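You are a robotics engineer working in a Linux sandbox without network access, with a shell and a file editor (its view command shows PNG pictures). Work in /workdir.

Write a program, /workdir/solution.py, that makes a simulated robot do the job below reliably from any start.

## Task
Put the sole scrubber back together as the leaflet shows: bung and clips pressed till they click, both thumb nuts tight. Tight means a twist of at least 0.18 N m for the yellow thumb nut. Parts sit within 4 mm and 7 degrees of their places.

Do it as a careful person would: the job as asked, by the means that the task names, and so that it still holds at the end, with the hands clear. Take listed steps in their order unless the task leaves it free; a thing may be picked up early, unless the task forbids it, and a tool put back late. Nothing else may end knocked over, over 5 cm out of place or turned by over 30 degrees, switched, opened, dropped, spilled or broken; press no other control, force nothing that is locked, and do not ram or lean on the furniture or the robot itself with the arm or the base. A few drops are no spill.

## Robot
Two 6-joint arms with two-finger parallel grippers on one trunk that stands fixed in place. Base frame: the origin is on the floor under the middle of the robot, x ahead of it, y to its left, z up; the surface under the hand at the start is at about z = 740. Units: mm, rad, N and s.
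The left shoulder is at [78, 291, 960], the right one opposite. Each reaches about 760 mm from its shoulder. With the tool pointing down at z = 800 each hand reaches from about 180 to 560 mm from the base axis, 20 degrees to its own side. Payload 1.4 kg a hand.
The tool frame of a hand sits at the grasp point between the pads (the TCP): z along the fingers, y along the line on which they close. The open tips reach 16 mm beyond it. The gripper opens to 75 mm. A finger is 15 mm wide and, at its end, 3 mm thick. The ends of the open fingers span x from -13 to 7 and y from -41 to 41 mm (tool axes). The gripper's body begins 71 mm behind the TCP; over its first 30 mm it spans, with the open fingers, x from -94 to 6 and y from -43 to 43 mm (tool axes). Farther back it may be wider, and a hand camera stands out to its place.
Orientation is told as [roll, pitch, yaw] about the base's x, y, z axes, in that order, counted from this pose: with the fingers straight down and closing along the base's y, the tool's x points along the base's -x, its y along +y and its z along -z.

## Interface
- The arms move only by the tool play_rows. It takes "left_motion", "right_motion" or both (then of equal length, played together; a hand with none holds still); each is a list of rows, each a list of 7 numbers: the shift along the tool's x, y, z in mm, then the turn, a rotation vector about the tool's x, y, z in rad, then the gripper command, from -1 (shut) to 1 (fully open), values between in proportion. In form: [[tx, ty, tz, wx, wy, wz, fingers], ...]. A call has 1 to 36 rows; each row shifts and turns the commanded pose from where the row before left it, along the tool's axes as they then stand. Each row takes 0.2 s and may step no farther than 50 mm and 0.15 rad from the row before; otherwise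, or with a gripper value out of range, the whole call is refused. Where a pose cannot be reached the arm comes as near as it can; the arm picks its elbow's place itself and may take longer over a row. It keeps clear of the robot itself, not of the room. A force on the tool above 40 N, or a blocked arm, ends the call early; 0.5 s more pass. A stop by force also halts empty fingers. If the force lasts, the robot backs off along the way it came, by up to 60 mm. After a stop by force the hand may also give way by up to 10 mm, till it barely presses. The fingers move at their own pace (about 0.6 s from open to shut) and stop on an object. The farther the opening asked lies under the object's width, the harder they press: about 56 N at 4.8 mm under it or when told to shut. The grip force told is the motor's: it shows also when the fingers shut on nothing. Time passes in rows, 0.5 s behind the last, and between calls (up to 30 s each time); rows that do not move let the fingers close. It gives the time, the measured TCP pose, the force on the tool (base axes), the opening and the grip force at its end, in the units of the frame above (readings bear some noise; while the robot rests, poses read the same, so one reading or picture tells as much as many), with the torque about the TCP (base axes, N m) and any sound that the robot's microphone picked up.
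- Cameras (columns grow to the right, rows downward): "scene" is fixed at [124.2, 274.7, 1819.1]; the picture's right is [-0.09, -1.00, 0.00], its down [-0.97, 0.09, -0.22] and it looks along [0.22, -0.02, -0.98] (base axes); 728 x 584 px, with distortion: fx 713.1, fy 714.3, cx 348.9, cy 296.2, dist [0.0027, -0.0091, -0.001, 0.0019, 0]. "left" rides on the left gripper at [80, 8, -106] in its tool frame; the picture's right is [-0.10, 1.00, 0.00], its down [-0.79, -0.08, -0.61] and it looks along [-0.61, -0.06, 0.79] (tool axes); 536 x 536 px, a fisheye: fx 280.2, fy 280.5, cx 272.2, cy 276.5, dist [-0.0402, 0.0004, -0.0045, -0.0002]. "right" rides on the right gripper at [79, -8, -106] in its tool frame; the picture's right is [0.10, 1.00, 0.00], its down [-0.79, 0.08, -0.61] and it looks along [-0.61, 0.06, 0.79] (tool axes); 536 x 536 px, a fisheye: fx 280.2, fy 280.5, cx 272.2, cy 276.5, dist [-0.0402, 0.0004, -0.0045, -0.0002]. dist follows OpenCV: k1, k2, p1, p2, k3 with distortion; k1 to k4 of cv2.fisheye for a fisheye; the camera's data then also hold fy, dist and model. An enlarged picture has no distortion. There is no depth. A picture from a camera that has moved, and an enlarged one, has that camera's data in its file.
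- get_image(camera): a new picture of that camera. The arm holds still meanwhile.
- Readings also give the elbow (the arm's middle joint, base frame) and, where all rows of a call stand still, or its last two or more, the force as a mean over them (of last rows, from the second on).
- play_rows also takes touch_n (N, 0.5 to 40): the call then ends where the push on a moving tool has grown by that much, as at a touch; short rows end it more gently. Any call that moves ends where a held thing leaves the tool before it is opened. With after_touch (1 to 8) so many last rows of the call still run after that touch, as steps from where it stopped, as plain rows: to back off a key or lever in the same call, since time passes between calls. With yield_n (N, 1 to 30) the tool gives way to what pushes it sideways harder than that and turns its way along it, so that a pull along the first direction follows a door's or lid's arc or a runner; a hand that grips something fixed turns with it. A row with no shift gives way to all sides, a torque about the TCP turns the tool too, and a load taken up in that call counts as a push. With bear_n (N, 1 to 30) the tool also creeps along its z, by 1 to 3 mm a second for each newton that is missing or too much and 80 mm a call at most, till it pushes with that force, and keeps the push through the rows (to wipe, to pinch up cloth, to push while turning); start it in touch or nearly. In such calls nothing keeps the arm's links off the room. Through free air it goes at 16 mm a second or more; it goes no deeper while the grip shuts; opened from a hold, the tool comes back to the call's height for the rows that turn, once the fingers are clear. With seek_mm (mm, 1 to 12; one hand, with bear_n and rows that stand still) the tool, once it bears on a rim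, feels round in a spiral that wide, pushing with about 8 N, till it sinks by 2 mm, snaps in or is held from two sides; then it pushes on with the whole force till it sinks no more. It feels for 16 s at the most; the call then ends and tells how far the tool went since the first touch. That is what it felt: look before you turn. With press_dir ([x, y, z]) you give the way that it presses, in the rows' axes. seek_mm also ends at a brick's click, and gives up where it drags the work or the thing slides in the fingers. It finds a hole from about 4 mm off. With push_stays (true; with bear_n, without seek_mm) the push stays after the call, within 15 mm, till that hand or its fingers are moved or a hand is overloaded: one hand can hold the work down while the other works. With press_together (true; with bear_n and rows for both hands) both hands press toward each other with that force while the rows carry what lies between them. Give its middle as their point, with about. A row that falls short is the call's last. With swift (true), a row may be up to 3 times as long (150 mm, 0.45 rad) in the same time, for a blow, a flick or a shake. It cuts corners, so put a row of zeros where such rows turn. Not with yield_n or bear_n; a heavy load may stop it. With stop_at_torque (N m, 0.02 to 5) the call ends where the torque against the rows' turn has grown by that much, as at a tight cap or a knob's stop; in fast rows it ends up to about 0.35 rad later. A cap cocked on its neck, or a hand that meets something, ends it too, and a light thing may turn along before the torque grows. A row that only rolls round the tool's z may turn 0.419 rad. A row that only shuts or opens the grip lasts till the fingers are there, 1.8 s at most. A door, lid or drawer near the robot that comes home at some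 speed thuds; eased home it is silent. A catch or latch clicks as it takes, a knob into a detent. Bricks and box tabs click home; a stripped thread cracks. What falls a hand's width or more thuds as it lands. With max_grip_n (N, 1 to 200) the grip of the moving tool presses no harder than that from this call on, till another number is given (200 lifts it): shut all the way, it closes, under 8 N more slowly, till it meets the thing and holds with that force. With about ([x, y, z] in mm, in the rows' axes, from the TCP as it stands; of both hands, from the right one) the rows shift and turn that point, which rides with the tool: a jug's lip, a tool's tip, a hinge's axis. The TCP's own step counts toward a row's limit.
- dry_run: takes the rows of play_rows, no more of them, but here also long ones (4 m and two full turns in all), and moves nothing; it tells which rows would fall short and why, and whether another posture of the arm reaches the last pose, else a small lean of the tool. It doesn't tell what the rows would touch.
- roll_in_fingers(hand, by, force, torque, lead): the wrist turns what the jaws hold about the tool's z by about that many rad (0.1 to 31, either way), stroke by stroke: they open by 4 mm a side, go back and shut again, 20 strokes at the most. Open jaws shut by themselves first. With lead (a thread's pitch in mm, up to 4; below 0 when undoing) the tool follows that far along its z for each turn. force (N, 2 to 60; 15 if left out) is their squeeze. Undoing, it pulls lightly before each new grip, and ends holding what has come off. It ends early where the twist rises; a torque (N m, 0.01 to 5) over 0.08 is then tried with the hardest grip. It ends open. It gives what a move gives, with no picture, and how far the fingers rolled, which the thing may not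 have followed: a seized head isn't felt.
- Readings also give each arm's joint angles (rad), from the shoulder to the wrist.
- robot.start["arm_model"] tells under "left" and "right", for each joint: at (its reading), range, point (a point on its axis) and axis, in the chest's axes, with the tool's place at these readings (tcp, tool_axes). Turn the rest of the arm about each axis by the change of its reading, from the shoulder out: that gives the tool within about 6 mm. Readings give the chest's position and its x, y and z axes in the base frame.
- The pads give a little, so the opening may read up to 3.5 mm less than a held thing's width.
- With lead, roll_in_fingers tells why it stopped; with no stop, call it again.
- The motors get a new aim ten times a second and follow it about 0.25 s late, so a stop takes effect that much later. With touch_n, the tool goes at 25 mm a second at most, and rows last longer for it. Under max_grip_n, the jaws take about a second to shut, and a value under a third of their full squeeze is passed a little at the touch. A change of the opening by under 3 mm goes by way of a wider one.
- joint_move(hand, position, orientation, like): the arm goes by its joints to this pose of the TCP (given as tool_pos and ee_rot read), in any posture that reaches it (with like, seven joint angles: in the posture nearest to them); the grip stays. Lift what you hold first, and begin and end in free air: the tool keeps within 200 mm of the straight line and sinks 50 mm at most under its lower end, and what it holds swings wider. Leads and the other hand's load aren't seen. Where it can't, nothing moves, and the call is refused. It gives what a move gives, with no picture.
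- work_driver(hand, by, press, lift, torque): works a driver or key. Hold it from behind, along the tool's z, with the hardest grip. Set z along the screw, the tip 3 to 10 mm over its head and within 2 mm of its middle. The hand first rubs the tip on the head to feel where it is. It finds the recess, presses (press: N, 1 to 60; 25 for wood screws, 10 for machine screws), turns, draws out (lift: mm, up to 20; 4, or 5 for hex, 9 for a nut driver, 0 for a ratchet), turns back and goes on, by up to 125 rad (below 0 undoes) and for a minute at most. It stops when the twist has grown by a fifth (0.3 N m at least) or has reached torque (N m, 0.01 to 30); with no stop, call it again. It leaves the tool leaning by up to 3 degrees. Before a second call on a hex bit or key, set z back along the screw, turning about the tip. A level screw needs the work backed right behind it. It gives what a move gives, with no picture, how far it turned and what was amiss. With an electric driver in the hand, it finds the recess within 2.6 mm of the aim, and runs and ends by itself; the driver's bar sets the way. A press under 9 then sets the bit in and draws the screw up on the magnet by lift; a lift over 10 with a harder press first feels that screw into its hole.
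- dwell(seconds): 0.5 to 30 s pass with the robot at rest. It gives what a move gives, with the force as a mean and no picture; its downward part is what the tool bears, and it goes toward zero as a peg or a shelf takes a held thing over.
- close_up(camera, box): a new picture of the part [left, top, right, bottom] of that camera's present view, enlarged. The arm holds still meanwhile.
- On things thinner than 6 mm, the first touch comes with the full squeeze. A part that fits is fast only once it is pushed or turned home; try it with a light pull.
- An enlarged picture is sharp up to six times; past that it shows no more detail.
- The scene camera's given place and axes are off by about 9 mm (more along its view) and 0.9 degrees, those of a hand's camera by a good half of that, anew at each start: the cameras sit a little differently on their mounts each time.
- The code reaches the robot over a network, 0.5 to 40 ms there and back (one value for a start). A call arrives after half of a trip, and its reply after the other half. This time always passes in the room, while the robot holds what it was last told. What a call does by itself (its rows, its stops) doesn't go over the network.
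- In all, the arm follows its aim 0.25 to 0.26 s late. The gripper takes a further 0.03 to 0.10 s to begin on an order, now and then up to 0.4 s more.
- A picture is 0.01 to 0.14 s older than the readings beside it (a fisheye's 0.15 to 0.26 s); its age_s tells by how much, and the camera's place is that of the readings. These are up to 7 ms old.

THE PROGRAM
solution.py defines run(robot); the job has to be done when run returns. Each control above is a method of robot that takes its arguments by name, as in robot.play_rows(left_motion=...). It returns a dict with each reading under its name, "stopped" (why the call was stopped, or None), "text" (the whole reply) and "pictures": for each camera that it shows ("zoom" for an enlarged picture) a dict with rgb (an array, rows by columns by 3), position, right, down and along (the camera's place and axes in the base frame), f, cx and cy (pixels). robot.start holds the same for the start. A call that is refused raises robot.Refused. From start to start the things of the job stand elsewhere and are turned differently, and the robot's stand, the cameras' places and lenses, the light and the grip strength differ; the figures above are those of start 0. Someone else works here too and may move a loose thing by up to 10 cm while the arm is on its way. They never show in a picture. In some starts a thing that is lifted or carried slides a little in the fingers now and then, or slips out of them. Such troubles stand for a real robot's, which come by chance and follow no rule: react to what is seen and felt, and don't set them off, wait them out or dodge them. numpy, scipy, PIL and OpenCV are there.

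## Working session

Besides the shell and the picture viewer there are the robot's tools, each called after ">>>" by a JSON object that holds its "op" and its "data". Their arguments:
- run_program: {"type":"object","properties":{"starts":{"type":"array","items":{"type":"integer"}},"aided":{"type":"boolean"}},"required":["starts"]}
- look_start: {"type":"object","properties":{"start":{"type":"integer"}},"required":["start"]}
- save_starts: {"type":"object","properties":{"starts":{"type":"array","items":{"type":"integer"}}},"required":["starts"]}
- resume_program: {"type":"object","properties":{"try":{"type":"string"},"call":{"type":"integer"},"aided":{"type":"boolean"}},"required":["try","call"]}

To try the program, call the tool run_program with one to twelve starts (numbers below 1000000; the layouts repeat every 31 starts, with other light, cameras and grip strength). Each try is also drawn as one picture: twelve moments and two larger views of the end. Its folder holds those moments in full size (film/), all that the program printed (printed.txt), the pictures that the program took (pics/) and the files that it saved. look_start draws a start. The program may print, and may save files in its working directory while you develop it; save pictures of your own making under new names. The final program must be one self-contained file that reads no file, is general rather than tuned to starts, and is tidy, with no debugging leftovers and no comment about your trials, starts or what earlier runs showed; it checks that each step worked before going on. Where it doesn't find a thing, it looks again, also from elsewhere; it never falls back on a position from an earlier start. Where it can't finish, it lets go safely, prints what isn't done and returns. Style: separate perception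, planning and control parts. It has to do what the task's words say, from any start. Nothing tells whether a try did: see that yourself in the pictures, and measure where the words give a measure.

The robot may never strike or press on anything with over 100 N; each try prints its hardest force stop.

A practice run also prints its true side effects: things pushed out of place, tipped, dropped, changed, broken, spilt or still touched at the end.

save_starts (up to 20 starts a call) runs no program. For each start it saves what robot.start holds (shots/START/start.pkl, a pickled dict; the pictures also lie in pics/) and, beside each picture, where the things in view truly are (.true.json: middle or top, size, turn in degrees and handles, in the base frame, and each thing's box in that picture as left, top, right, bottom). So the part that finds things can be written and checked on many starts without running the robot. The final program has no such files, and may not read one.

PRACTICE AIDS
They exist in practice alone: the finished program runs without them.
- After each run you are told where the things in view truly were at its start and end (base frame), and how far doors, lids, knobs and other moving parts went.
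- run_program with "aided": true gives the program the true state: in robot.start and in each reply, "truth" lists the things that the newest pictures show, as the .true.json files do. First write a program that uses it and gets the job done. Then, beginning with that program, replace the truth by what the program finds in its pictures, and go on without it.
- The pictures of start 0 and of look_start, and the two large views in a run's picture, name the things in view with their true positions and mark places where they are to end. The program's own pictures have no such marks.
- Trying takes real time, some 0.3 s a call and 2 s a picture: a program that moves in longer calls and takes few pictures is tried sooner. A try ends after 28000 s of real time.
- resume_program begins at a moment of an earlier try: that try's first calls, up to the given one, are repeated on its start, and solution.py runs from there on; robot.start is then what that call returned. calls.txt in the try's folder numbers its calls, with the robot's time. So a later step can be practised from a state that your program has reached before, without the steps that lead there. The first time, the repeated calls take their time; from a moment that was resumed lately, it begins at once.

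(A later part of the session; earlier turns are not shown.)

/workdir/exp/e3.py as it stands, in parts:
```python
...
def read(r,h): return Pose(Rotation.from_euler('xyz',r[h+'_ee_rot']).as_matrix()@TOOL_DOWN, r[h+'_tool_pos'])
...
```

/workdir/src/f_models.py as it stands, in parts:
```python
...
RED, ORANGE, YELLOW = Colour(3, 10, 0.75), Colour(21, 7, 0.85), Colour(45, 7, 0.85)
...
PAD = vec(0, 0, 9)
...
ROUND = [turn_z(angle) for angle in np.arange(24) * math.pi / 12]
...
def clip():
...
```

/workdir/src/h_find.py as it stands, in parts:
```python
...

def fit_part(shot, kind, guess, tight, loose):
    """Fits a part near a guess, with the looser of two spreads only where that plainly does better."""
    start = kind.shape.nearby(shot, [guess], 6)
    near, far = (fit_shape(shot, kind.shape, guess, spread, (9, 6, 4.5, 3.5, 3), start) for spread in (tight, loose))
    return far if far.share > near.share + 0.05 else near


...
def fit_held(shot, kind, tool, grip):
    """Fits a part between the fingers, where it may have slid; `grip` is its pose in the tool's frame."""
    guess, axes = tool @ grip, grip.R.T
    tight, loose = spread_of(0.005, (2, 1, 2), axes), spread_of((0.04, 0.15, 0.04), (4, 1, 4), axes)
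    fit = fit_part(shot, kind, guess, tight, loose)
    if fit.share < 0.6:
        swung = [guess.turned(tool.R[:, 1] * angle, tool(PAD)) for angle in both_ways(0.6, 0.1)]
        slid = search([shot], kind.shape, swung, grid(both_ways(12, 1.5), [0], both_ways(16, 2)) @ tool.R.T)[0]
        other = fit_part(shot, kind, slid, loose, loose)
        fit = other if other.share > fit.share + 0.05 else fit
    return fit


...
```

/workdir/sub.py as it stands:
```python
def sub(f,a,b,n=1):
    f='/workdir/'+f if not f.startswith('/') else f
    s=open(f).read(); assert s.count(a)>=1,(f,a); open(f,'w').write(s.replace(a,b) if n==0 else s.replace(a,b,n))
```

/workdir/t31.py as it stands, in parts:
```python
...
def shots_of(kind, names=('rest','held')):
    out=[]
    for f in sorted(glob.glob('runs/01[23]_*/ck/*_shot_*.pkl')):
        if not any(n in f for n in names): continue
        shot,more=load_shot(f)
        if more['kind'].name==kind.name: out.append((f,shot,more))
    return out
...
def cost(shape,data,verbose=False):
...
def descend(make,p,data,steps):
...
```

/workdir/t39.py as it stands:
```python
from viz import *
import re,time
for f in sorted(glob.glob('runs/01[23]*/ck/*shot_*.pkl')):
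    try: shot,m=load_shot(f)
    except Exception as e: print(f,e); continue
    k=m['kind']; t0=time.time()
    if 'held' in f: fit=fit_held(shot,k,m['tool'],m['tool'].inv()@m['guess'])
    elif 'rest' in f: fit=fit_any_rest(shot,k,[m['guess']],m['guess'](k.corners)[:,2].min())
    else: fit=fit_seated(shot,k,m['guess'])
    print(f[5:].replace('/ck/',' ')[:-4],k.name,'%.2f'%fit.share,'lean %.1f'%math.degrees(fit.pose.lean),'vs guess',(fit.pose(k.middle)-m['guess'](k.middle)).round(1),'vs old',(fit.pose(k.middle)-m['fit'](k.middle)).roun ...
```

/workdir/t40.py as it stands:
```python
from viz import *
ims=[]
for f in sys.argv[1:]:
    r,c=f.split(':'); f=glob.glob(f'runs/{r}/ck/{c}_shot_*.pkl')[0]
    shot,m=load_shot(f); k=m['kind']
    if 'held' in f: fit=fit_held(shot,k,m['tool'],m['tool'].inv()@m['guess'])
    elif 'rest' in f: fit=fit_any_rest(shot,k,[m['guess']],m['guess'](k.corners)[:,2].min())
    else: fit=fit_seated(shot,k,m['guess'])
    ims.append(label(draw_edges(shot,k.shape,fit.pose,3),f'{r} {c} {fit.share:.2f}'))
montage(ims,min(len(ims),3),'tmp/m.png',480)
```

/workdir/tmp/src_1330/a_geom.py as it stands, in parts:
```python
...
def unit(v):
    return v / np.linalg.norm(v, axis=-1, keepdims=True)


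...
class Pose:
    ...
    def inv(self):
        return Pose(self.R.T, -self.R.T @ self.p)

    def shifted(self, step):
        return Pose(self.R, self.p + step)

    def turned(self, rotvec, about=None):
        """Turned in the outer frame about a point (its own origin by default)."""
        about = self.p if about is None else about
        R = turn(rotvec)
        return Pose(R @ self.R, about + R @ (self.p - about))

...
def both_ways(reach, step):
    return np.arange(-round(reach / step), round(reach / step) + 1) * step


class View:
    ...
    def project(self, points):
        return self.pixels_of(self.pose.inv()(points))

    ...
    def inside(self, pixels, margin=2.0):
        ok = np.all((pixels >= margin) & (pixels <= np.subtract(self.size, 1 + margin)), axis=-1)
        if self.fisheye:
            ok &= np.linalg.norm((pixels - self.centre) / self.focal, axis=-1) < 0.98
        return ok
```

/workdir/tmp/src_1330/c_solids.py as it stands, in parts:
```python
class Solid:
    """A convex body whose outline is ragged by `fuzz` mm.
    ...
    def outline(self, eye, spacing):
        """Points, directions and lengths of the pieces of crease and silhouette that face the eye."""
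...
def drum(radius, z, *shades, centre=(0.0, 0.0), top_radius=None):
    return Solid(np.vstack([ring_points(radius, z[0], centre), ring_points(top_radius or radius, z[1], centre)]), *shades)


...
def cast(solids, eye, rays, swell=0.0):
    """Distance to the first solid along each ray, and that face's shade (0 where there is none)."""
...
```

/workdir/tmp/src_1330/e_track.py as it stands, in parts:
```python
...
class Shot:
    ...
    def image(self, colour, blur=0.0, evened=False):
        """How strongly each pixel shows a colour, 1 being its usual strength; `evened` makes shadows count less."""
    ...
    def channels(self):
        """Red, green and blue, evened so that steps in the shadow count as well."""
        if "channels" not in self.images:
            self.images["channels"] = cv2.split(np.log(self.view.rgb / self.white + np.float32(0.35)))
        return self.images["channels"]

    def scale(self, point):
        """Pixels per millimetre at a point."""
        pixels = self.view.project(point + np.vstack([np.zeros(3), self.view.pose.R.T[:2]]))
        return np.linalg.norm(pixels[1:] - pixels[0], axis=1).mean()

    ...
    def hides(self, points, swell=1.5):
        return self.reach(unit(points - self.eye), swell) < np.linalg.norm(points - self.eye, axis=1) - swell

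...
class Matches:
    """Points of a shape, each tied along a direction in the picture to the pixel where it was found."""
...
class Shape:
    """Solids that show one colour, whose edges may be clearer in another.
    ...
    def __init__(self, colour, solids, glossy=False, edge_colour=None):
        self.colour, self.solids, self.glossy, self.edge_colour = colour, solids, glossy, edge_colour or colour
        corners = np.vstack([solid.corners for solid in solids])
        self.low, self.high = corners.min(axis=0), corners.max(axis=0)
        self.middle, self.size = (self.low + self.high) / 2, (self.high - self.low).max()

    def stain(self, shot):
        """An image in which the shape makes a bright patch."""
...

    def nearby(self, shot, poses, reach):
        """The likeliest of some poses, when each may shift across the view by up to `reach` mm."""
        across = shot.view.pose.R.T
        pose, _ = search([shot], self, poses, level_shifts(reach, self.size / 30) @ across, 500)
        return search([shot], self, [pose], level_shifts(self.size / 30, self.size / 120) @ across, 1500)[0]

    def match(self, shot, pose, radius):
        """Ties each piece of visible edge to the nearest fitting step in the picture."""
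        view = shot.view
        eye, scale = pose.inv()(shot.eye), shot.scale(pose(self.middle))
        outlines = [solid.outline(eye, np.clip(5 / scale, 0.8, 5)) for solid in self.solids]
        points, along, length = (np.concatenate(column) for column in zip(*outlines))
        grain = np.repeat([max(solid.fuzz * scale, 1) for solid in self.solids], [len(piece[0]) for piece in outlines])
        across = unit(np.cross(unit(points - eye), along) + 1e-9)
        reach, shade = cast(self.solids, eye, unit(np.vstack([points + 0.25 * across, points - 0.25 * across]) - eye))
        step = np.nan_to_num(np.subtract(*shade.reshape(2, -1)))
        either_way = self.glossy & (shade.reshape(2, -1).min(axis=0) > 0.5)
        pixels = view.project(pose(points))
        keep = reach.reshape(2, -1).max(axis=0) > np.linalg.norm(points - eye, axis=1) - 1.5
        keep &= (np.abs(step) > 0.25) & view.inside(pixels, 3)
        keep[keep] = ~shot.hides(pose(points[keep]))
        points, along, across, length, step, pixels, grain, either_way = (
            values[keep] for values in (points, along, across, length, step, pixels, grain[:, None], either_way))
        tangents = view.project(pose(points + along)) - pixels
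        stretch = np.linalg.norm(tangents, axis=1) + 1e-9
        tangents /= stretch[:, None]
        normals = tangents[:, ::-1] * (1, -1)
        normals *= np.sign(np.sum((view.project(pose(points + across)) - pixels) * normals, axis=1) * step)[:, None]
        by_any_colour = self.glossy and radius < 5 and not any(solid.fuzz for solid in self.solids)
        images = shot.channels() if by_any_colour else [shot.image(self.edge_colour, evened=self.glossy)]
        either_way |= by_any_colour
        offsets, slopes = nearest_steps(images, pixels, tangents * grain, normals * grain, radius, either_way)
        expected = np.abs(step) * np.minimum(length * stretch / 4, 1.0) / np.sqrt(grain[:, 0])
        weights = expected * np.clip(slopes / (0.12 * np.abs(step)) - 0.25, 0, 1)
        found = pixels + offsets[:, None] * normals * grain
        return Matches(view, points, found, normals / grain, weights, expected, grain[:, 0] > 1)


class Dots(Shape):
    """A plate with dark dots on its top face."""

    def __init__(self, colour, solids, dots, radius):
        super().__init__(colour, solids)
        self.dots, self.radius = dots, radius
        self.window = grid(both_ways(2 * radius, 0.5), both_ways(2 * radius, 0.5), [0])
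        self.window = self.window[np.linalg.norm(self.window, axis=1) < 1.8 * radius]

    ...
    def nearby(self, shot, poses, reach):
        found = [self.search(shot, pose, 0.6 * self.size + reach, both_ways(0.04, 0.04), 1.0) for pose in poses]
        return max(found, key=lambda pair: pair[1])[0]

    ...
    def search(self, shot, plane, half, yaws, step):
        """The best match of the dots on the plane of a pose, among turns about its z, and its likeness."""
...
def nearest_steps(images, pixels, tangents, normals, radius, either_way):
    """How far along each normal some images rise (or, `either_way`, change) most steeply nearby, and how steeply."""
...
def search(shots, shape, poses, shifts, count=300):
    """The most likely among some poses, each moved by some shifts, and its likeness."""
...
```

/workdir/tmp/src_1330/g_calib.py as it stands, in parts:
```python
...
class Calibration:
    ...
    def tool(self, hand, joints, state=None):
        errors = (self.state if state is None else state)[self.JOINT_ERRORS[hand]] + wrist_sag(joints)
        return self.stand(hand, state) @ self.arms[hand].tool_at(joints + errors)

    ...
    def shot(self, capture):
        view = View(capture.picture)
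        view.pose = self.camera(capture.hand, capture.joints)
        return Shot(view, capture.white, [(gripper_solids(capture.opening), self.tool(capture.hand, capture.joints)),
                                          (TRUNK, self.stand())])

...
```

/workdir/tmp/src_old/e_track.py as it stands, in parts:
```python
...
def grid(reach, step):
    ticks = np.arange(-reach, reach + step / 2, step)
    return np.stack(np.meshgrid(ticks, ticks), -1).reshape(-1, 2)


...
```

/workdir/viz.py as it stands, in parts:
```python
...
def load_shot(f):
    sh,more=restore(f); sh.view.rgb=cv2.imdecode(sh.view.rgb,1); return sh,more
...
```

View /workdir/tmp/m.png

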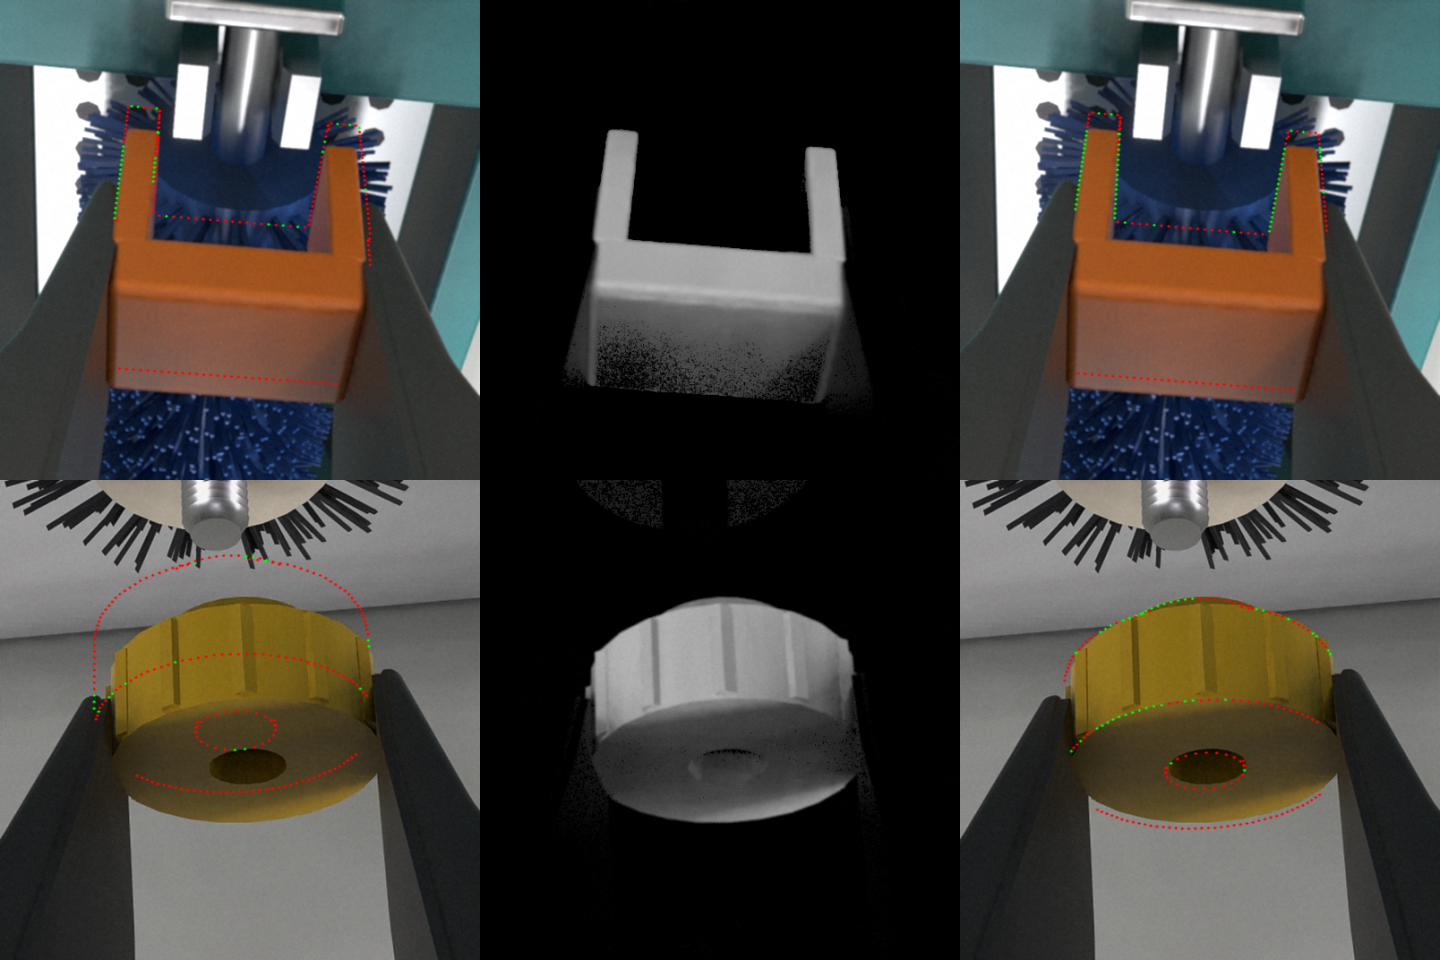

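```bash
cd /workdir; python3 - <<'E'
from sub import sub
f='src/e_track.py'
s=open(f).read()
a=s.index('    def nearby(self, shot, poses, reach):\n        """The likeliest'); b=s.index('class Dots')
s=s[:a]+'''    def nearby(self, shot, poses, reach):
        """The likeliest of some poses, when each may shift by up to `reach` mm along the camera's three axes."""
        pace = self.size / 40 if self.ragged else 2.5 / shot.scale(poses[0].p)
        axes = np.vstack([shot.view.pose.R.T[:2], unit(poses[0](self.middle) - shot.eye)])
        shifts = grid(*map(both_ways, reach, (pace, pace, 3.5))) @ axes
        if self.ragged:
            return search([shot], self, poses, shifts, 800)[0]
        best = poses[0], -1.0
        for pose in poses:
            points, _, _, normals, _, length, *_ = (values[::2] for values in self.edges(shot, pose))
            pixels = shot.view.project(pose(points) + shifts[:, None]).round().astype(int)
            column, row = np.moveaxis(np.clip(pixels, 0, np.subtract(shot.view.size, 1)), -1, 0)
            scores = (shot.headings()[row, column] @ (length * (normals @ (1, -1j)) ** 2)).real / (length.sum() + 20)
            if scores.max() > best[1]:
                best = pose.shifted(shifts[scores.argmax()]), scores.max()
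        return best[0]

    def edges(self, shot, pose):
        """The pieces of edge in sight.

        Gives their points, pixels, tangents, normals toward the stronger shade, steps in shade, lengths and
        raggedness in pixels, and whether the step may also go the other way.
        """
        view = shot.view
        eye, scale = pose.inv()(shot.eye), shot.scale(pose(self.middle))
        outlines = [solid.outline(eye, np.clip(5 / scale, 0.8, 5)) for solid in self.solids]
        points, along, length = (np.concatenate(column) for column in zip(*outlines))
        grain = np.repeat([max(solid.fuzz * scale, 1) for solid in self.solids], [len(piece[0]) for piece in outlines])
        across = unit(np.cross(unit(points - eye), along) + 1e-9)
        reach, shade = cast(self.solids, eye, unit(np.vstack([points + 0.25 * across, points - 0.25 * across]) - eye))
        step = np.nan_to_num(np.subtract(*shade.reshape(2, -1)))
        either_way = self.glossy & (shade.reshape(2, -1).min(axis=0) > 0.5)
        pixels = view.project(pose(points))
        keep = reach.reshape(2, -1).max(axis=0) > np.linalg.norm(points - eye, axis=1) - 1.5
        keep &= (np.abs(step) > 0.25) & view.inside(pixels, 3)
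        keep[keep] = ~shot.hides(pose(points[keep]))
        tangents = view.project(pose(points + along)) - pixels
        stretch = np.linalg.norm(tangents, axis=1) + 1e-9
        tangents /= stretch[:, None]
        normals = tangents[:, ::-1] * (1, -1)
        normals *= np.sign(np.sum((view.project(pose(points + across)) - pixels) * normals, axis=1) * step)[:, None]
        return [values[keep] for values in (points, pixels, tangents, normals, np.abs(step), length * stretch, grain, either_way)]

    def match(self, shot, pose, radius):
        """Ties each piece of visible edge to the nearest fitting step in the picture."""
        points, pixels, tangents, normals, step, length, grain, either_way = self.edges(shot, pose)
        by_any_colour = self.glossy and radius < 5 and not self.ragged
        images = shot.channels() if by_any_colour else [shot.image(self.edge_colour, evened=self.glossy)]
        along, across = tangents * grain[:, None], normals * grain[:, None]
        offsets, slopes = nearest_steps(images, pixels, along, across, radius, either_way | by_any_colour)
        expected = step * np.minimum(length / 4, 1.0) / np.sqrt(grain)
        weights = expected * np.clip(slopes / (0.12 * step) - 0.25, 0, 1)
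        found = pixels + offsets[:, None] * across
        return Matches(shot.view, points, found, normals / grain[:, None], weights, expected, grain > 1)


'''+s[b:]
open(f,'w').write(s)
sub(f,'''        self.middle, self.size = (self.low + self.high) / 2, (self.high - self.low).max()
''','''        self.middle, self.size = (self.low + self.high) / 2, (self.high - self.low).max()
        self.ragged = any(solid.fuzz for solid in solids)
''')
sub(f,'0.6 * self.size + reach, both_ways(0.04, 0.04), 1.0)','0.6 * self.size + max(reach), both_ways(0.04, 0.04), 1.0)')
sub(f,'''    def scale(self, point):''','''    def headings(self):
        """At each pixel, the squared normal of the edge there as a complex number; near zero where there is none."""
        if "headings" not in self.images:
            slopes = np.array([ndimage.gaussian_filter(channel, 1.2, order=(0, 1)) + 1j * ndimage.gaussian_filter(channel, 1.2, order=(1, 0))
                               for channel in self.channels()])
            heading, energy = (ndimage.gaussian_filter(image.sum(axis=0), 1.2) for image in (slopes ** 2, np.abs(slopes) ** 2))
            self.images["headings"] = heading / (energy + 0.015 ** 2)
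        return self.images["headings"]

    def scale(self, point):''')
f='src/h_find.py'
sub(f,'''def fit_part(shot, kind, guess, tight, loose):
    """Fits a part near a guess, with the looser of two spreads only where that plainly does better."""
    start = kind.shape.nearby(shot, [guess], 6)
''','''def fit_part(shot, kind, guess, tight, loose, reach=(5, 5, 3.5)):
    """Fits a part near a guess, with the looser of two spreads only where that plainly does better."""
    start = kind.shape.nearby(shot, [guess], reach)
''')
sub(f,'''        swung = [guess.turned(tool.R[:, 1] * angle, tool(PAD)) for angle in both_ways(0.6, 0.1)]
        slid = search([shot], kind.shape, swung, grid(both_ways(12, 1.5), [0], both_ways(16, 2)) @ tool.R.T)[0]
        other = fit_part(shot, kind, slid, loose, loose)
''','''        swung = [guess.turned(tool.R[:, 1] * angle, tool(PAD)) for angle in both_ways(0.6, 0.1)]
        slid = kind.shape.nearby(shot, swung, (2, 16, 10.5))
        other = fit_part(shot, kind, slid, loose, loose)
''')
E
python3 t39.py 2>&1 | sort -k4,5 -k2,2 | grep -v sieve | cut -c1-150
```

```text
013_start52 137_shot_held soap bottle 0.62 lean 0.6 vs guess [-0.4  0.1 -1.5] vs old [-0.1  0.  -0.9] 0.3s
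013_start52 128_shot_rest soap bottle 0.66 lean 0.7 vs guess [ 0.5 -0.5  0.9] vs old [ 0.1 -0.1 -0.8] 1.0s
013_start39 099_shot_held soap bottle 0.69 lean 0.2 vs guess [-0.1  0.3 -1.2] vs old [-0.3  0.5 -1.5] 0.3s
013_start39 076_shot_held soap bottle 0.71 lean 0.6 vs guess [ 0.6 -0.6 -2. ] vs old [-0.4  0.6 -1.6] 0.3s
013_start52 148_shot_done soap bottle 0.71 lean 0.4 vs guess [ 0.6 -0.7 -0.2] vs old [ 0.3 -0.3 -0.3] 0.3s
013_start39 087_shot_held soap bottle 0.72 lean 0.5 vs guess [-0.6  1.  -2. ] vs old [-0.7  1.2 -2.3] 0.3s
013_start39 065_shot_rest soap bottle 0.77 lean 0.0 vs guess [ 0.7 -0.9  0.8] vs old [-0.   0.1 -1. ] 0.3s
013_start2 035_shot_held side brush 0.28 lean 0.4 vs guess [-0.1  0.1 -0.1] vs old [ 0.  0. -0.] 1.9s
013_start16 038_shot_held side brush 0.40 lean 0.4 vs guess [-0.4  0.1 -0.4] vs old [-0.  0. -0.] 1.9s
013_start2 047_shot_done side brush 0.50 lean 0.1 vs guess [-0.3  0.2  0.5] vs old [ 0.1  0.1 -0.1] 0.2s
013_start16 048_shot_done side brush 0.50 lean 0.0 vs guess [ 0.1 -0.1 -0.1] vs old [-0.  0. -0.] 0.2s
013_start52 054_shot_rest roller brush 0.56 lean 0.0 vs guess [ 0.3 -1.7  1.2] vs old [ 0.2 -0.   0.8] 0.2s
013_start2 023_shot_rest side brush 0.60 lean 0.0 vs guess [1.9 1.4 1.5] vs old [-0.1 -0.1  0.1] 0.7s
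013_start52 062_shot_held roller brush 0.60 lean 2.0 vs guess [-6.7  0.2  8.6] vs old [-0.4  0.1 -0.2] 0.7s
013_start16 027_shot_rest side brush 0.65 lean 0.0 vs guess [-0.   1.5  1.4] vs old [-0.  -0.1  0.1] 0.7s
013_start60 084_shot_held roller brush 0.65 lean 0.4 vs guess [-0.4  0.5  0.3] vs old [-0.1  0.   0.1] 0.2s
013_start49 038_shot_held roller brush 0.69 lean 15.7 vs guess [-1.   0.   0.3] vs old [-0.6 -0.1  0.3] 0.2s
013_start49 050_shot_done roller brush 0.72 lean 15.0 vs guess [0.  0.2 0.1] vs old [ 0.1 -0.  -0.2] 0.1s
013_start60 075_shot_rest roller brush 0.72 lean 0.0 vs guess [-1.4 -0.6  0.3] vs old [0.1 0.  0.2] 0.2s
013_start52 072_shot_done roller brush 0.73 lean 0.0 vs guess [-0.   0.4  0.1] vs old [ 0.  -0.1 -0.3] 0.1s
013_start60 096_shot_done roller brush 0.73 lean 0.0 vs guess [-0.   0.5  0.1] vs old [ 1.7 -0.1 -0.1] 0.1s
013_start49 029_shot_rest roller brush 0.84 lean 0.0 vs guess [ 0.3  1.4 -0.6] vs old [ 0.2  0.  -0.3] 0.2s
013_start60 037_shot_held drain bung 0.71 lean 1.4 vs guess [-0.6  0.5 -0.1] vs old [ 0.  -0.1  0.1] 0.2s
013_start60 029_shot_rest drain bung 0.97 lean 0.1 vs guess [-1.3  0.6  0.4] vs old [-0.   0.2 -0.2] 0.2s
013_start60 050_shot_done drain bung 0.97 lean 0.2 vs guess [-0.7 -0.5 -1.3] vs old [ 0.  0. -0.] 0.2s
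013_start52 125_shot_done axle clip 0.59 lean 0.7 vs guess [-1.8  0.3 -0.5] vs old [1.1 0.  0.5] 0.2s
013_start49 087_shot_held axle clip 0.72 lean 2.2 vs guess [-0.7  0.1 -0.4] vs old [-0.8  0.1 -0.4] 0.3s
013_start60 143_shot_done axle clip 0.75 lean 1.7 vs guess [ 1.1  0.5 -1.4] vs old [-0.8 -0.1  0.7] 0.2s
013_start60 179_shot_held axle clip 0.75 lean 4.1 vs guess [-1.9  0.   1. ] vs old [-2.   0.1  1.1] 0.2s
013_start52 099_shot_done axle clip 0.76 lean 1.4 vs guess [-1.  -0.4 -0.2] vs old [ 1.1 -0.   1.5] 0.2s
013_start60 168_shot_held axle clip 0.77 lean 3.7 vs guess [-1.9  0.1  1.2] vs old [-1.9  0.1  1.1] 0.3s
013_start60 131_shot_held axle clip 0.78 lean 2.6 vs guess [-1.4  0.   1.1] vs old [-1.4  0.   1. ] 0.2s
013_start60 099_shot_rest axle clip 0.80 lean 1.6 vs guess [ 1.6  0.4 -1.9] vs old [ 0.2 -0.  -0.3] 0.3s
013_start60 119_shot_held axle clip 0.80 lean 3.0 vs guess [-1.3  0.   0.9] vs old [-1.4  0.1  1. ] 0.2s
013_start60 146_shot_rest axle clip 0.80 lean 1.5 vs guess [ 0.9 -0.1 -0.7] vs old [-0.2 -0.   0.2] 0.3s
013_start52 076_shot_rest axle clip 0.82 lean 1.6 vs guess [ 0.  -1.6 -2.2] vs old [-0.1 -1.  -1. ] 0.2s
013_start52 087_shot_held axle clip 0.83 lean 0.1 vs guess [-3.4 -0.2  0.8] vs old [-0.9 -0.  -0.1] 0.2s
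013_start60 109_shot_held axle clip 0.84 lean 0.8 vs guess [-0.6  0.3  1. ] vs old [-1.8  0.1  1.6] 0.2s
013_start52 102_shot_rest axle clip 0.85 lean 0.9 vs guess [-1.3 -1.2 -0.8] vs old [ 0. -0.  0.] 0.4s
013_start49 063_shot_held axle clip 0.88 lean 2.3 vs guess [-0.3 -0.2 -3.4] vs old [0.2 0.2 1.8] 0.3s
013_start60 157_shot_held axle clip 0.88 lean 0.2 vs guess [-1.   0.4  1.6] vs old [-1.4  0.   1. ] 0.2s
013_start52 113_shot_held axle clip 0.89 lean 0.2 vs guess [ 0.4 -0.1  1.9] vs old [ 0.5 -0.   0.1] 0.3s
013_start49 055_shot_rest axle clip 0.90 lean 0.2 vs guess [0.4 2.4 1.4] vs old [-0.  -0.2  0.3] 0.4s
013_start49 075_shot_held axle clip 0.92 lean 20.9 vs guess [-0.1  0.1  1.7] vs old [-1.2  0.2  0.1] 3.7s
013_start2 050_shot_rest thumb nut 0.81 lean 0.1 vs guess [ 0.1 -0.5  0.6] vs old [-1.4  2.7 -3.3] 0.3s
013_start2 061_shot_held thumb nut 0.85 lean 1.6 vs guess [-0.8  2.3 -1.8] vs old [-0.7  2.  -1.6] 0.2s
013_start16 051_shot_rest thumb nut 0.87 lean 0.1 vs guess [-0.4  0.2 -0. ] vs old [-3.6  1.3 -3.7] 0.3s
013_start16 065_shot_held thumb nut 0.91 lean 0.7 vs guess [-1.5  2.9 -1.8] vs old [-1.5  3.  -1.8] 0.3s
013_start16 062_shot_held thumb nut 0.92 lean 1.1 vs guess [-0.4  2.3 -3.6] vs old [ 0.2  3.2 -1.8] 0.2s
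013_start2 058_shot_held thumb nut 0.94 lean 1.6 vs guess [ 0.4  2.6 -2.8] vs old [ 0.8  2.3 -1.7] 0.2s
```

```bash
cd /workdir; cat > t42.py <<'E'
from viz import *
rng=np.random.default_rng(1)
for f in sorted(glob.glob('runs/013*/ck/*shot_held.pkl')):
    shot,m=load_shot(f); k=m['kind']; tool=m['tool']
    if k is CLIP and '60/' in f and int(f.split('/')[-1][:3])>120: continue
    ref=fit_held(shot,k,tool,tool.inv()@m['guess']); out=''
    for n in range(4):
        g=ref.pose.turned(tool.R[:,1]*rng.uniform(-.25,.25)*(n%2),tool(PAD)).shifted(tool.R@(rng.uniform(-8,8,3)*(1,0.05,1)))
        fit=fit_held(shot,k,tool,tool.inv()@g); d=(ref.pose.inv()@fit.pose).twist
        if k is ROLLER: d[0]=0
        elif k.alike is ROUND: d[2]=0
        out+=' | %.2f %.1fmm %.1fd'%(fit.share,np.linalg.norm(d[3:]),np.degrees(np.linalg.norm(d[:3])))
    print(f[9:-14].replace('/ck/',' '),k.name[-6:],'%.2f'%ref.share,out,flush=True)
E
python3 t42.py > tmp/t42.txt 2>&1 &
cat > t43.py <<'E'
from t31 import *
def bung_shape(p):
    return Shape(RED,[Solid(np.vstack([drum(p['r'],(p['b'],22-p['c'])).corners,drum(p['r']-p['c'],(21,22)).corners]),1,0.6),drum(p['s'],(0,p['b']),0.6,0.6)],True)
data=shots_of(BUNG,('rest','held','done'))
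for p in ({'r':11,'b':8,'c':0.01,'s':7},{'r':11,'b':8,'c':1,'s':7},{'r':11,'b':8,'c':1.3,'s':7},{'r':11,'b':7,'c':1,'s':7},{'r':11,'b':9,'c':1,'s':7},{'r':11,'b':8,'c':1,'s':6.5}):
    for d in data: d[2].pop('start',None)
    print(p,cost(bung_shape(p),data,True))
E
python3 t43.py; wait; cat tmp/t42.txt
```

```text
start16 038  brush 0.40  | 0.38 1.5mm 0.6d | 0.40 0.7mm 0.3d | 0.39 1.1mm 0.4d | 0.22 0.9mm 4.9d
start16 062 mb nut 0.92  | 0.92 0.1mm 0.0d | 0.90 0.1mm 0.0d | 0.90 0.4mm 0.1d | 0.90 0.1mm 0.1d
start16 065 mb nut 0.91  | 0.91 0.1mm 0.1d | 0.91 0.1mm 0.1d | 0.91 0.1mm 0.0d | 0.91 0.2mm 0.1d
start2 035  brush 0.28  | 0.23 2.6mm 3.3d | 0.28 1.4mm 0.6d | 0.26 2.5mm 1.6d | 0.11 11.7mm 6.5d
start2 058 mb nut 0.94  | 0.93 0.2mm 0.1d | 0.93 0.1mm 0.0d | 0.94 0.0mm 0.0d | 0.93 0.1mm 0.0d
start2 061 mb nut 0.85  | 0.85 0.1mm 0.1d | 0.84 0.2mm 0.1d | 0.85 0.2mm 0.0d | 0.85 0.1mm 0.1d
start39 038 sieve 0.99  | 0.99 0.0mm 0.1d | 0.99 0.0mm 0.2d | 0.99 0.0mm 0.1d | 0.39 13.0mm 4.1d
start39 049 sieve 0.99  | 0.99 0.1mm 0.0d | 0.99 0.0mm 0.0d | 0.99 0.1mm 0.0d | 0.99 0.0mm 0.0d
start39 076 bottle 0.71  | 0.69 0.4mm 0.1d | 0.72 0.6mm 0.3d | 0.71 0.3mm 0.0d | 0.70 0.4mm 0.2d
start39 087 bottle 0.72  | 0.73 0.5mm 0.1d | 0.72 0.6mm 0.5d | 0.73 0.4mm 0.1d | 0.70 0.6mm 0.4d
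start39 099 bottle 0.69  | 0.73 2.3mm 2.9d | 0.69 1.5mm 0.8d | 0.73 0.6mm 0.4d | 0.72 0.7mm 0.5d
start49 038  brush 0.69  | 0.65 2.1mm 0.0d | 0.63 3.1mm 1.6d | 0.65 0.9mm 0.1d | 0.61 1.1mm 1.3d
start49 063 e clip 0.88  | 0.86 0.3mm 0.1d | 0.82 0.3mm 0.1d | 0.80 0.4mm 0.1d | 0.80 0.4mm 0.2d
start49 075 e clip 0.92  | 0.93 0.0mm 0.0d | 0.90 0.0mm 0.0d | 0.93 0.1mm 0.0d | 0.89 0.1mm 0.2d
start49 087 e clip 0.72  | 0.67 3.2mm 1.7d | 0.96 7.4mm 33.9d | 0.96 7.4mm 33.9d | 0.96 7.4mm 33.8d
start52 039 sieve 0.99  | 0.99 0.0mm 0.1d | 0.39 2.8mm 6.9d | 0.97 0.8mm 0.1d | 0.99 0.0mm 0.1d
start52 062  brush 0.60  | 0.66 1.7mm 2.2d | 0.59 7.1mm 3.2d | 0.64 1.2mm 1.1d | 0.61 2.3mm 0.7d
start52 087 e clip 0.83  | 0.87 0.3mm 0.5d | 0.90 0.3mm 0.5d | 0.80 1.7mm 1.5d | 0.88 0.3mm 0.5d
start52 113 e clip 0.89  | 0.78 3.4mm 1.9d | 0.89 0.1mm 0.0d | 0.78 3.3mm 1.9d | 0.74 0.3mm 1.4d
start52 137 bottle 0.62  | 0.64 0.1mm 0.1d | 0.64 0.3mm 0.3d | 0.65 0.5mm 0.2d | 0.65 0.3mm 0.3d
start60 037 n bung 0.71  | 0.11 12.0mm 3.5d | 0.14 13.1mm 0.3d | 0.65 2.3mm 6.0d | 0.27 4.0mm 5.3d
start60 062 sieve 1.00  | 1.00 0.0mm 0.1d | 1.00 0.0mm 0.1d | 1.00 0.0mm 0.1d | 1.00 0.0mm 0.1d
start60 084  brush 0.65  | 0.65 0.2mm 0.4d | 0.68 4.0mm 0.6d | 0.68 2.4mm 0.5d | 0.62 1.8mm 2.1d
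start60 109 e clip 0.84  | 0.85 0.1mm 0.0d | 0.90 0.1mm 0.3d | 0.82 0.1mm 0.1d | 0.82 0.1mm 0.1d
start60 119 e clip 0.80  | 0.81 0.0mm 0.0d | 0.80 0.0mm 0.0d | 0.80 0.9mm 0.8d | 0.80 0.8mm 0.8dTraceback (most recent call last):
  File "/workdir/t43.py", line 7, in <module>
    print(p,cost(bung_shape(p),data,True))
            ~~~~^^^^^^^^^^^^^^^^^^^^^^^^^
  File "/workdir/t31.py", line 23, in cost
    fit=fit_shape(shot,shape,up,sp,(9,6,4.5,3.5,3),m.get('start') or shape.nearby(shot,[up],5))
                                                                     ~~~~~~~~~~~~^^^^^^^^^^^^^
  File "/workdir/src/e_track.py", line 153, in nearby
    shifts = grid(*map(both_ways, reach, (pace, pace, 3.5))) @ axes
                   ~~~^^^^^^^^^^^^^^^^^^^^^^^^^^^^^^^^^^^^^
TypeError: 'int' object is not iterable
```

```bash
cd /workdir; python3 - <<'E'
from sub import sub
f='src/e_track.py'
s=open(f).read()
a=s.index('    def headings(self):'); b=s.index('    def scale(self, point)')
s=s[:a]+'''    def headings(self, colour):
        """At each pixel, the squared normal of the edge there as a complex number; small away from a colour's edges."""
        if ("headings", colour) not in self.images:
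            slopes = np.array([[ndimage.gaussian_filter(channel, 1.2, order) for order in ((0, 1), (1, 0))]
                               for channel in self.channels()])
            slopes = slopes[:, 0] + 1j * slopes[:, 1]
            heading, energy = (ndimage.gaussian_filter(image.sum(axis=0), 1.2) for image in (slopes ** 2, np.abs(slopes) ** 2))
            beside = np.clip(ndimage.maximum_filter(self.image(colour, 1), 9) / 0.25, 0.2, 1)
            self.images["headings", colour] = beside * heading / (energy + 0.015 ** 2)
        return self.images["headings", colour]

'''+s[b:]
open(f,'w').write(s)
sub(f,'shot.headings()[row, column]','shot.headings(self.colour)[row, column]')
f='src/h_find.py'
sub(f,'    if fit.share < 0.6:\n        swung','    if fit.share < 0.9:\n        swung')
sub(f,'other.share > fit.share + 0.05','other.share > fit.share + 0.04')
sub('t31.py','shape.nearby(shot,[up],5)','shape.nearby(shot,[up],(5,5,3.5))')
E
python3 t43.py; python3 t40.py 013_start60:037 013_start60:029 013_start60:050
```

```text
013_start60/ck/029_shot_rest.pkl share 0.93 c 0.23 lean [0.1  0.31 0.42] z -62.6 vs old [-0.11  0.2  -0.22]
013_start60/ck/037_shot_held.pkl share 0.48 c 1.26 lean [ 0.1  -0.05 -0.66] z 22.3 vs old [-0.13 -0.17  0.1 ]
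013_start60/ck/050_shot_done.pkl share 0.98 c 0.13 lean [ 0.04 -0.07 -0.66] z -60.9 vs old [ 0.04  0.5  -0.69]
{'r': 11, 'b': 8, 'c': 0.01, 's': 7} 0.5387604947300836
013_start60/ck/029_shot_rest.pkl share 0.76 c 0.65 lean [ 0.01  0.23 -0.22] z -61.5 vs old [-0.06  0.09  0.88]
013_start60/ck/037_shot_held.pkl share 0.55 c 1.18 lean [ 0.01 -0.04  0.29] z 24.5 vs old [-0.24 -1.9   2.32]
013_start60/ck/050_shot_done.pkl share 0.95 c 0.19 lean [ 0.03 -0.06 -0.49] z -60.0 vs old [0.04 0.55 0.23]
{'r': 11, 'b': 8, 'c': 1, 's': 7} 0.6709545840998348
013_start60/ck/029_shot_rest.pkl share 0.75 c 0.66 lean [ 0.02  0.23 -0.14] z -61.2 vs old [-0.06  0.11  1.15]
013_start60/ck/037_shot_held.pkl share 0.57 c 1.04 lean [ 0.02 -0.06  0.43] z 22.2 vs old [ 0.02  1.74 -0.01]
013_start60/ck/050_shot_done.pkl share 0.88 c 0.34 lean [-0.01 -0.05 -0.65] z -59.7 vs old [0.03 0.48 0.6 ]
{'r': 11, 'b': 8, 'c': 1.3, 's': 7} 0.6813453566803097
013_start60/ck/029_shot_rest.pkl share 0.89 c 0.36 lean [0.08 0.29 0.4 ] z -61.6 vs old [-0.1   0.21  0.76]
013_start60/ck/037_shot_held.pkl share 0.64 c 0.93 lean [ 0.04 -0.03 -0.67] z 23.2 vs old [-0.13 -0.16  1.07]
013_start60/ck/050_shot_done.pkl share 0.94 c 0.19 lean [ 0.03 -0.06 -0.36] z -60.0 vs old [0.04 0.55 0.23]
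{'r': 11, 'b': 7, 'c': 1, 's': 7} 0.4914097592334597
013_start60/ck/029_shot_rest.pkl share 0.75 c 0.67 lean [ 0.02  0.21 -0.13] z -61.5 vs old [-0.06  0.1   0.87]
013_start60/ck/037_shot_held.pkl share 0.55 c 1.10 lean [ 0.03 -0.01  0.93] z 21.4 vs old [ 0.07  2.46 -0.8 ]
013_start60/ck/050_shot_done.pkl share 0.82 c 0.48 lean [-0.   -0.05 -0.58] z -60.0 vs old [0.04 0.5  0.29]
{'r': 11, 'b': 9, 'c': 1, 's': 7} 0.7506903753937311
013_start60/ck/029_shot_rest.pkl share 0.76 c 0.64 lean [ 0.01  0.23 -0.29] z -61.5 vs old [-0.05  0.08  0.89]
013_start60/ck/037_shot_held.pkl share 0.61 c 0.98 lean [ 0.08 -0.06  0.36] z 22.4 vs old [-0.02  1.01  0.24]
013_start60/ck/050_shot_done.pkl share 0.95 c 0.19 lean [ 0.03 -0.06 -0.49] z -60.0 vs old [0.04 0.55 0.23]
{'r': 11, 'b': 8, 'c': 1, 's': 6.5} 0.6017289184400522
```

View /workdir/tmp/m.png

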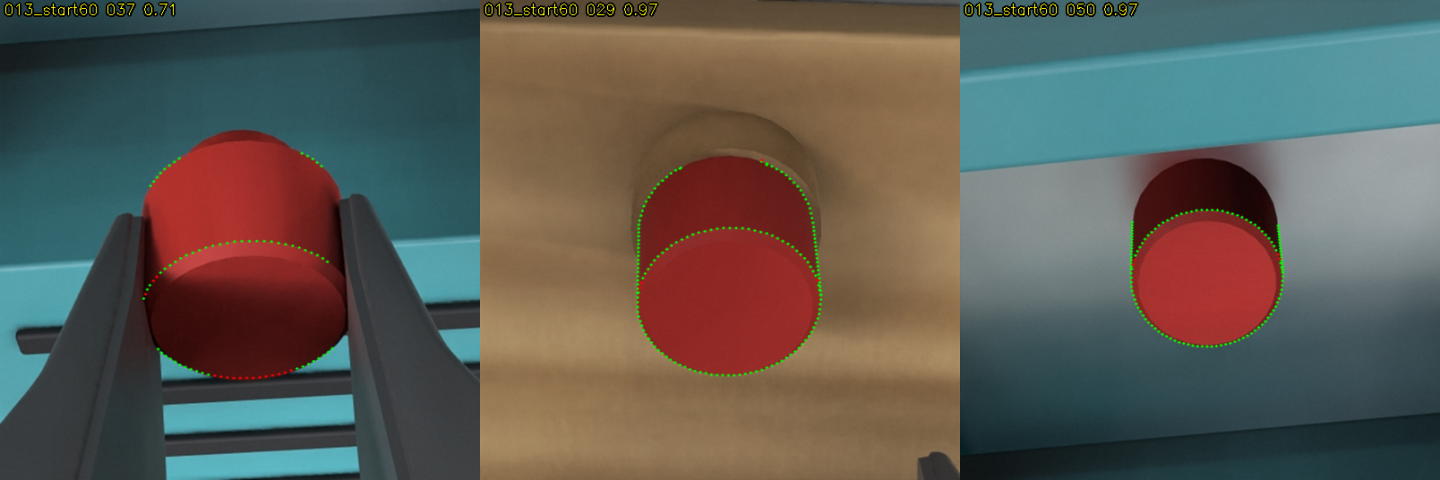

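```bash
cd /workdir; cat > t43.py <<'E'
from t31 import *
def bung_shape(p):
    return Shape(RED,[drum(11,(p['b'],22-p['c']),1,0.6),drum(11,(22-p['c'],22),1,0.7,top_radius=11-p['c2']),drum(p['s'],(0,p['b']),0.6,0.6)],True)
data=shots_of(BUNG,('rest','held','done'))
p=dict(b=7,c=1.2,c2=1.2,s=6.5)
print(descend(bung_shape,p,data,dict(b=.4,c=.2,c2=.2,s=.4)))
print(p,cost(bung_shape(p),data,True))
E
sed -n 30,45p t31.py; python3 t43.py
```

```text
    best=cost(make(p),data)
    for step in steps:
        for k in p:
            for s in (1,-1):
                moved=False
                while True:
                    q={**p,k:round(p[k]+s*step,3)}
                    if q[k]<=0.05: break
                    c=cost(make(q),data)
                    if c<best-1e-4: p,best,moved=q,c,True
                    else: break
                if moved: break
        print(step,p,round(best,3),flush=True)
    return p
if __name__=='__main__':
    if sys.argv[1]=='clip':Traceback (most recent call last):
  File "/workdir/t43.py", line 6, in <module>
    print(descend(bung_shape,p,data,dict(b=.4,c=.2,c2=.2,s=.4)))
          ~~~~~~~^^^^^^^^^^^^^^^^^^^^^^^^^^^^^^^^^^^^^^^^^^^^^^
  File "/workdir/t31.py", line 36, in descend
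    q={**p,k:round(p[k]+s*step,3)}
                   ~~~~^~~~~~~
TypeError: unsupported operand type(s) for +: 'int' and 'str'
```

```bash
cd /workdir; sed -i 's/print(descend(bung_shape,p,data,dict(b=.4,c=.2,c2=.2,s=.4)))/p=descend(bung_shape,p,data,(0.4,0.2))/' t43.py; python3 t43.py
```

```text
0.4 {'b': 6.6, 'c': 1.2, 'c2': 1.2, 's': 6.5} 0.45
0.2 {'b': 6.6, 'c': 1.2, 'c2': 1.4, 's': 6.5} 0.443
013_start60/ck/029_shot_rest.pkl share 0.95 c 0.23 lean [0.24 0.34 1.5 ] z -61.6 vs old [-0.16  0.44  0.74]
013_start60/ck/037_shot_held.pkl share 0.66 c 0.97 lean [ 0.17 -0.04 -1.41] z 23.3 vs old [-0.05  0.22  1.11]
013_start60/ck/050_shot_done.pkl share 0.98 c 0.13 lean [ 0.02 -0.08 -0.65] z -59.8 vs old [0.04 0.53 0.46]
{'b': 6.6, 'c': 1.2, 'c2': 1.4, 's': 6.5} 0.4429460626391549
```

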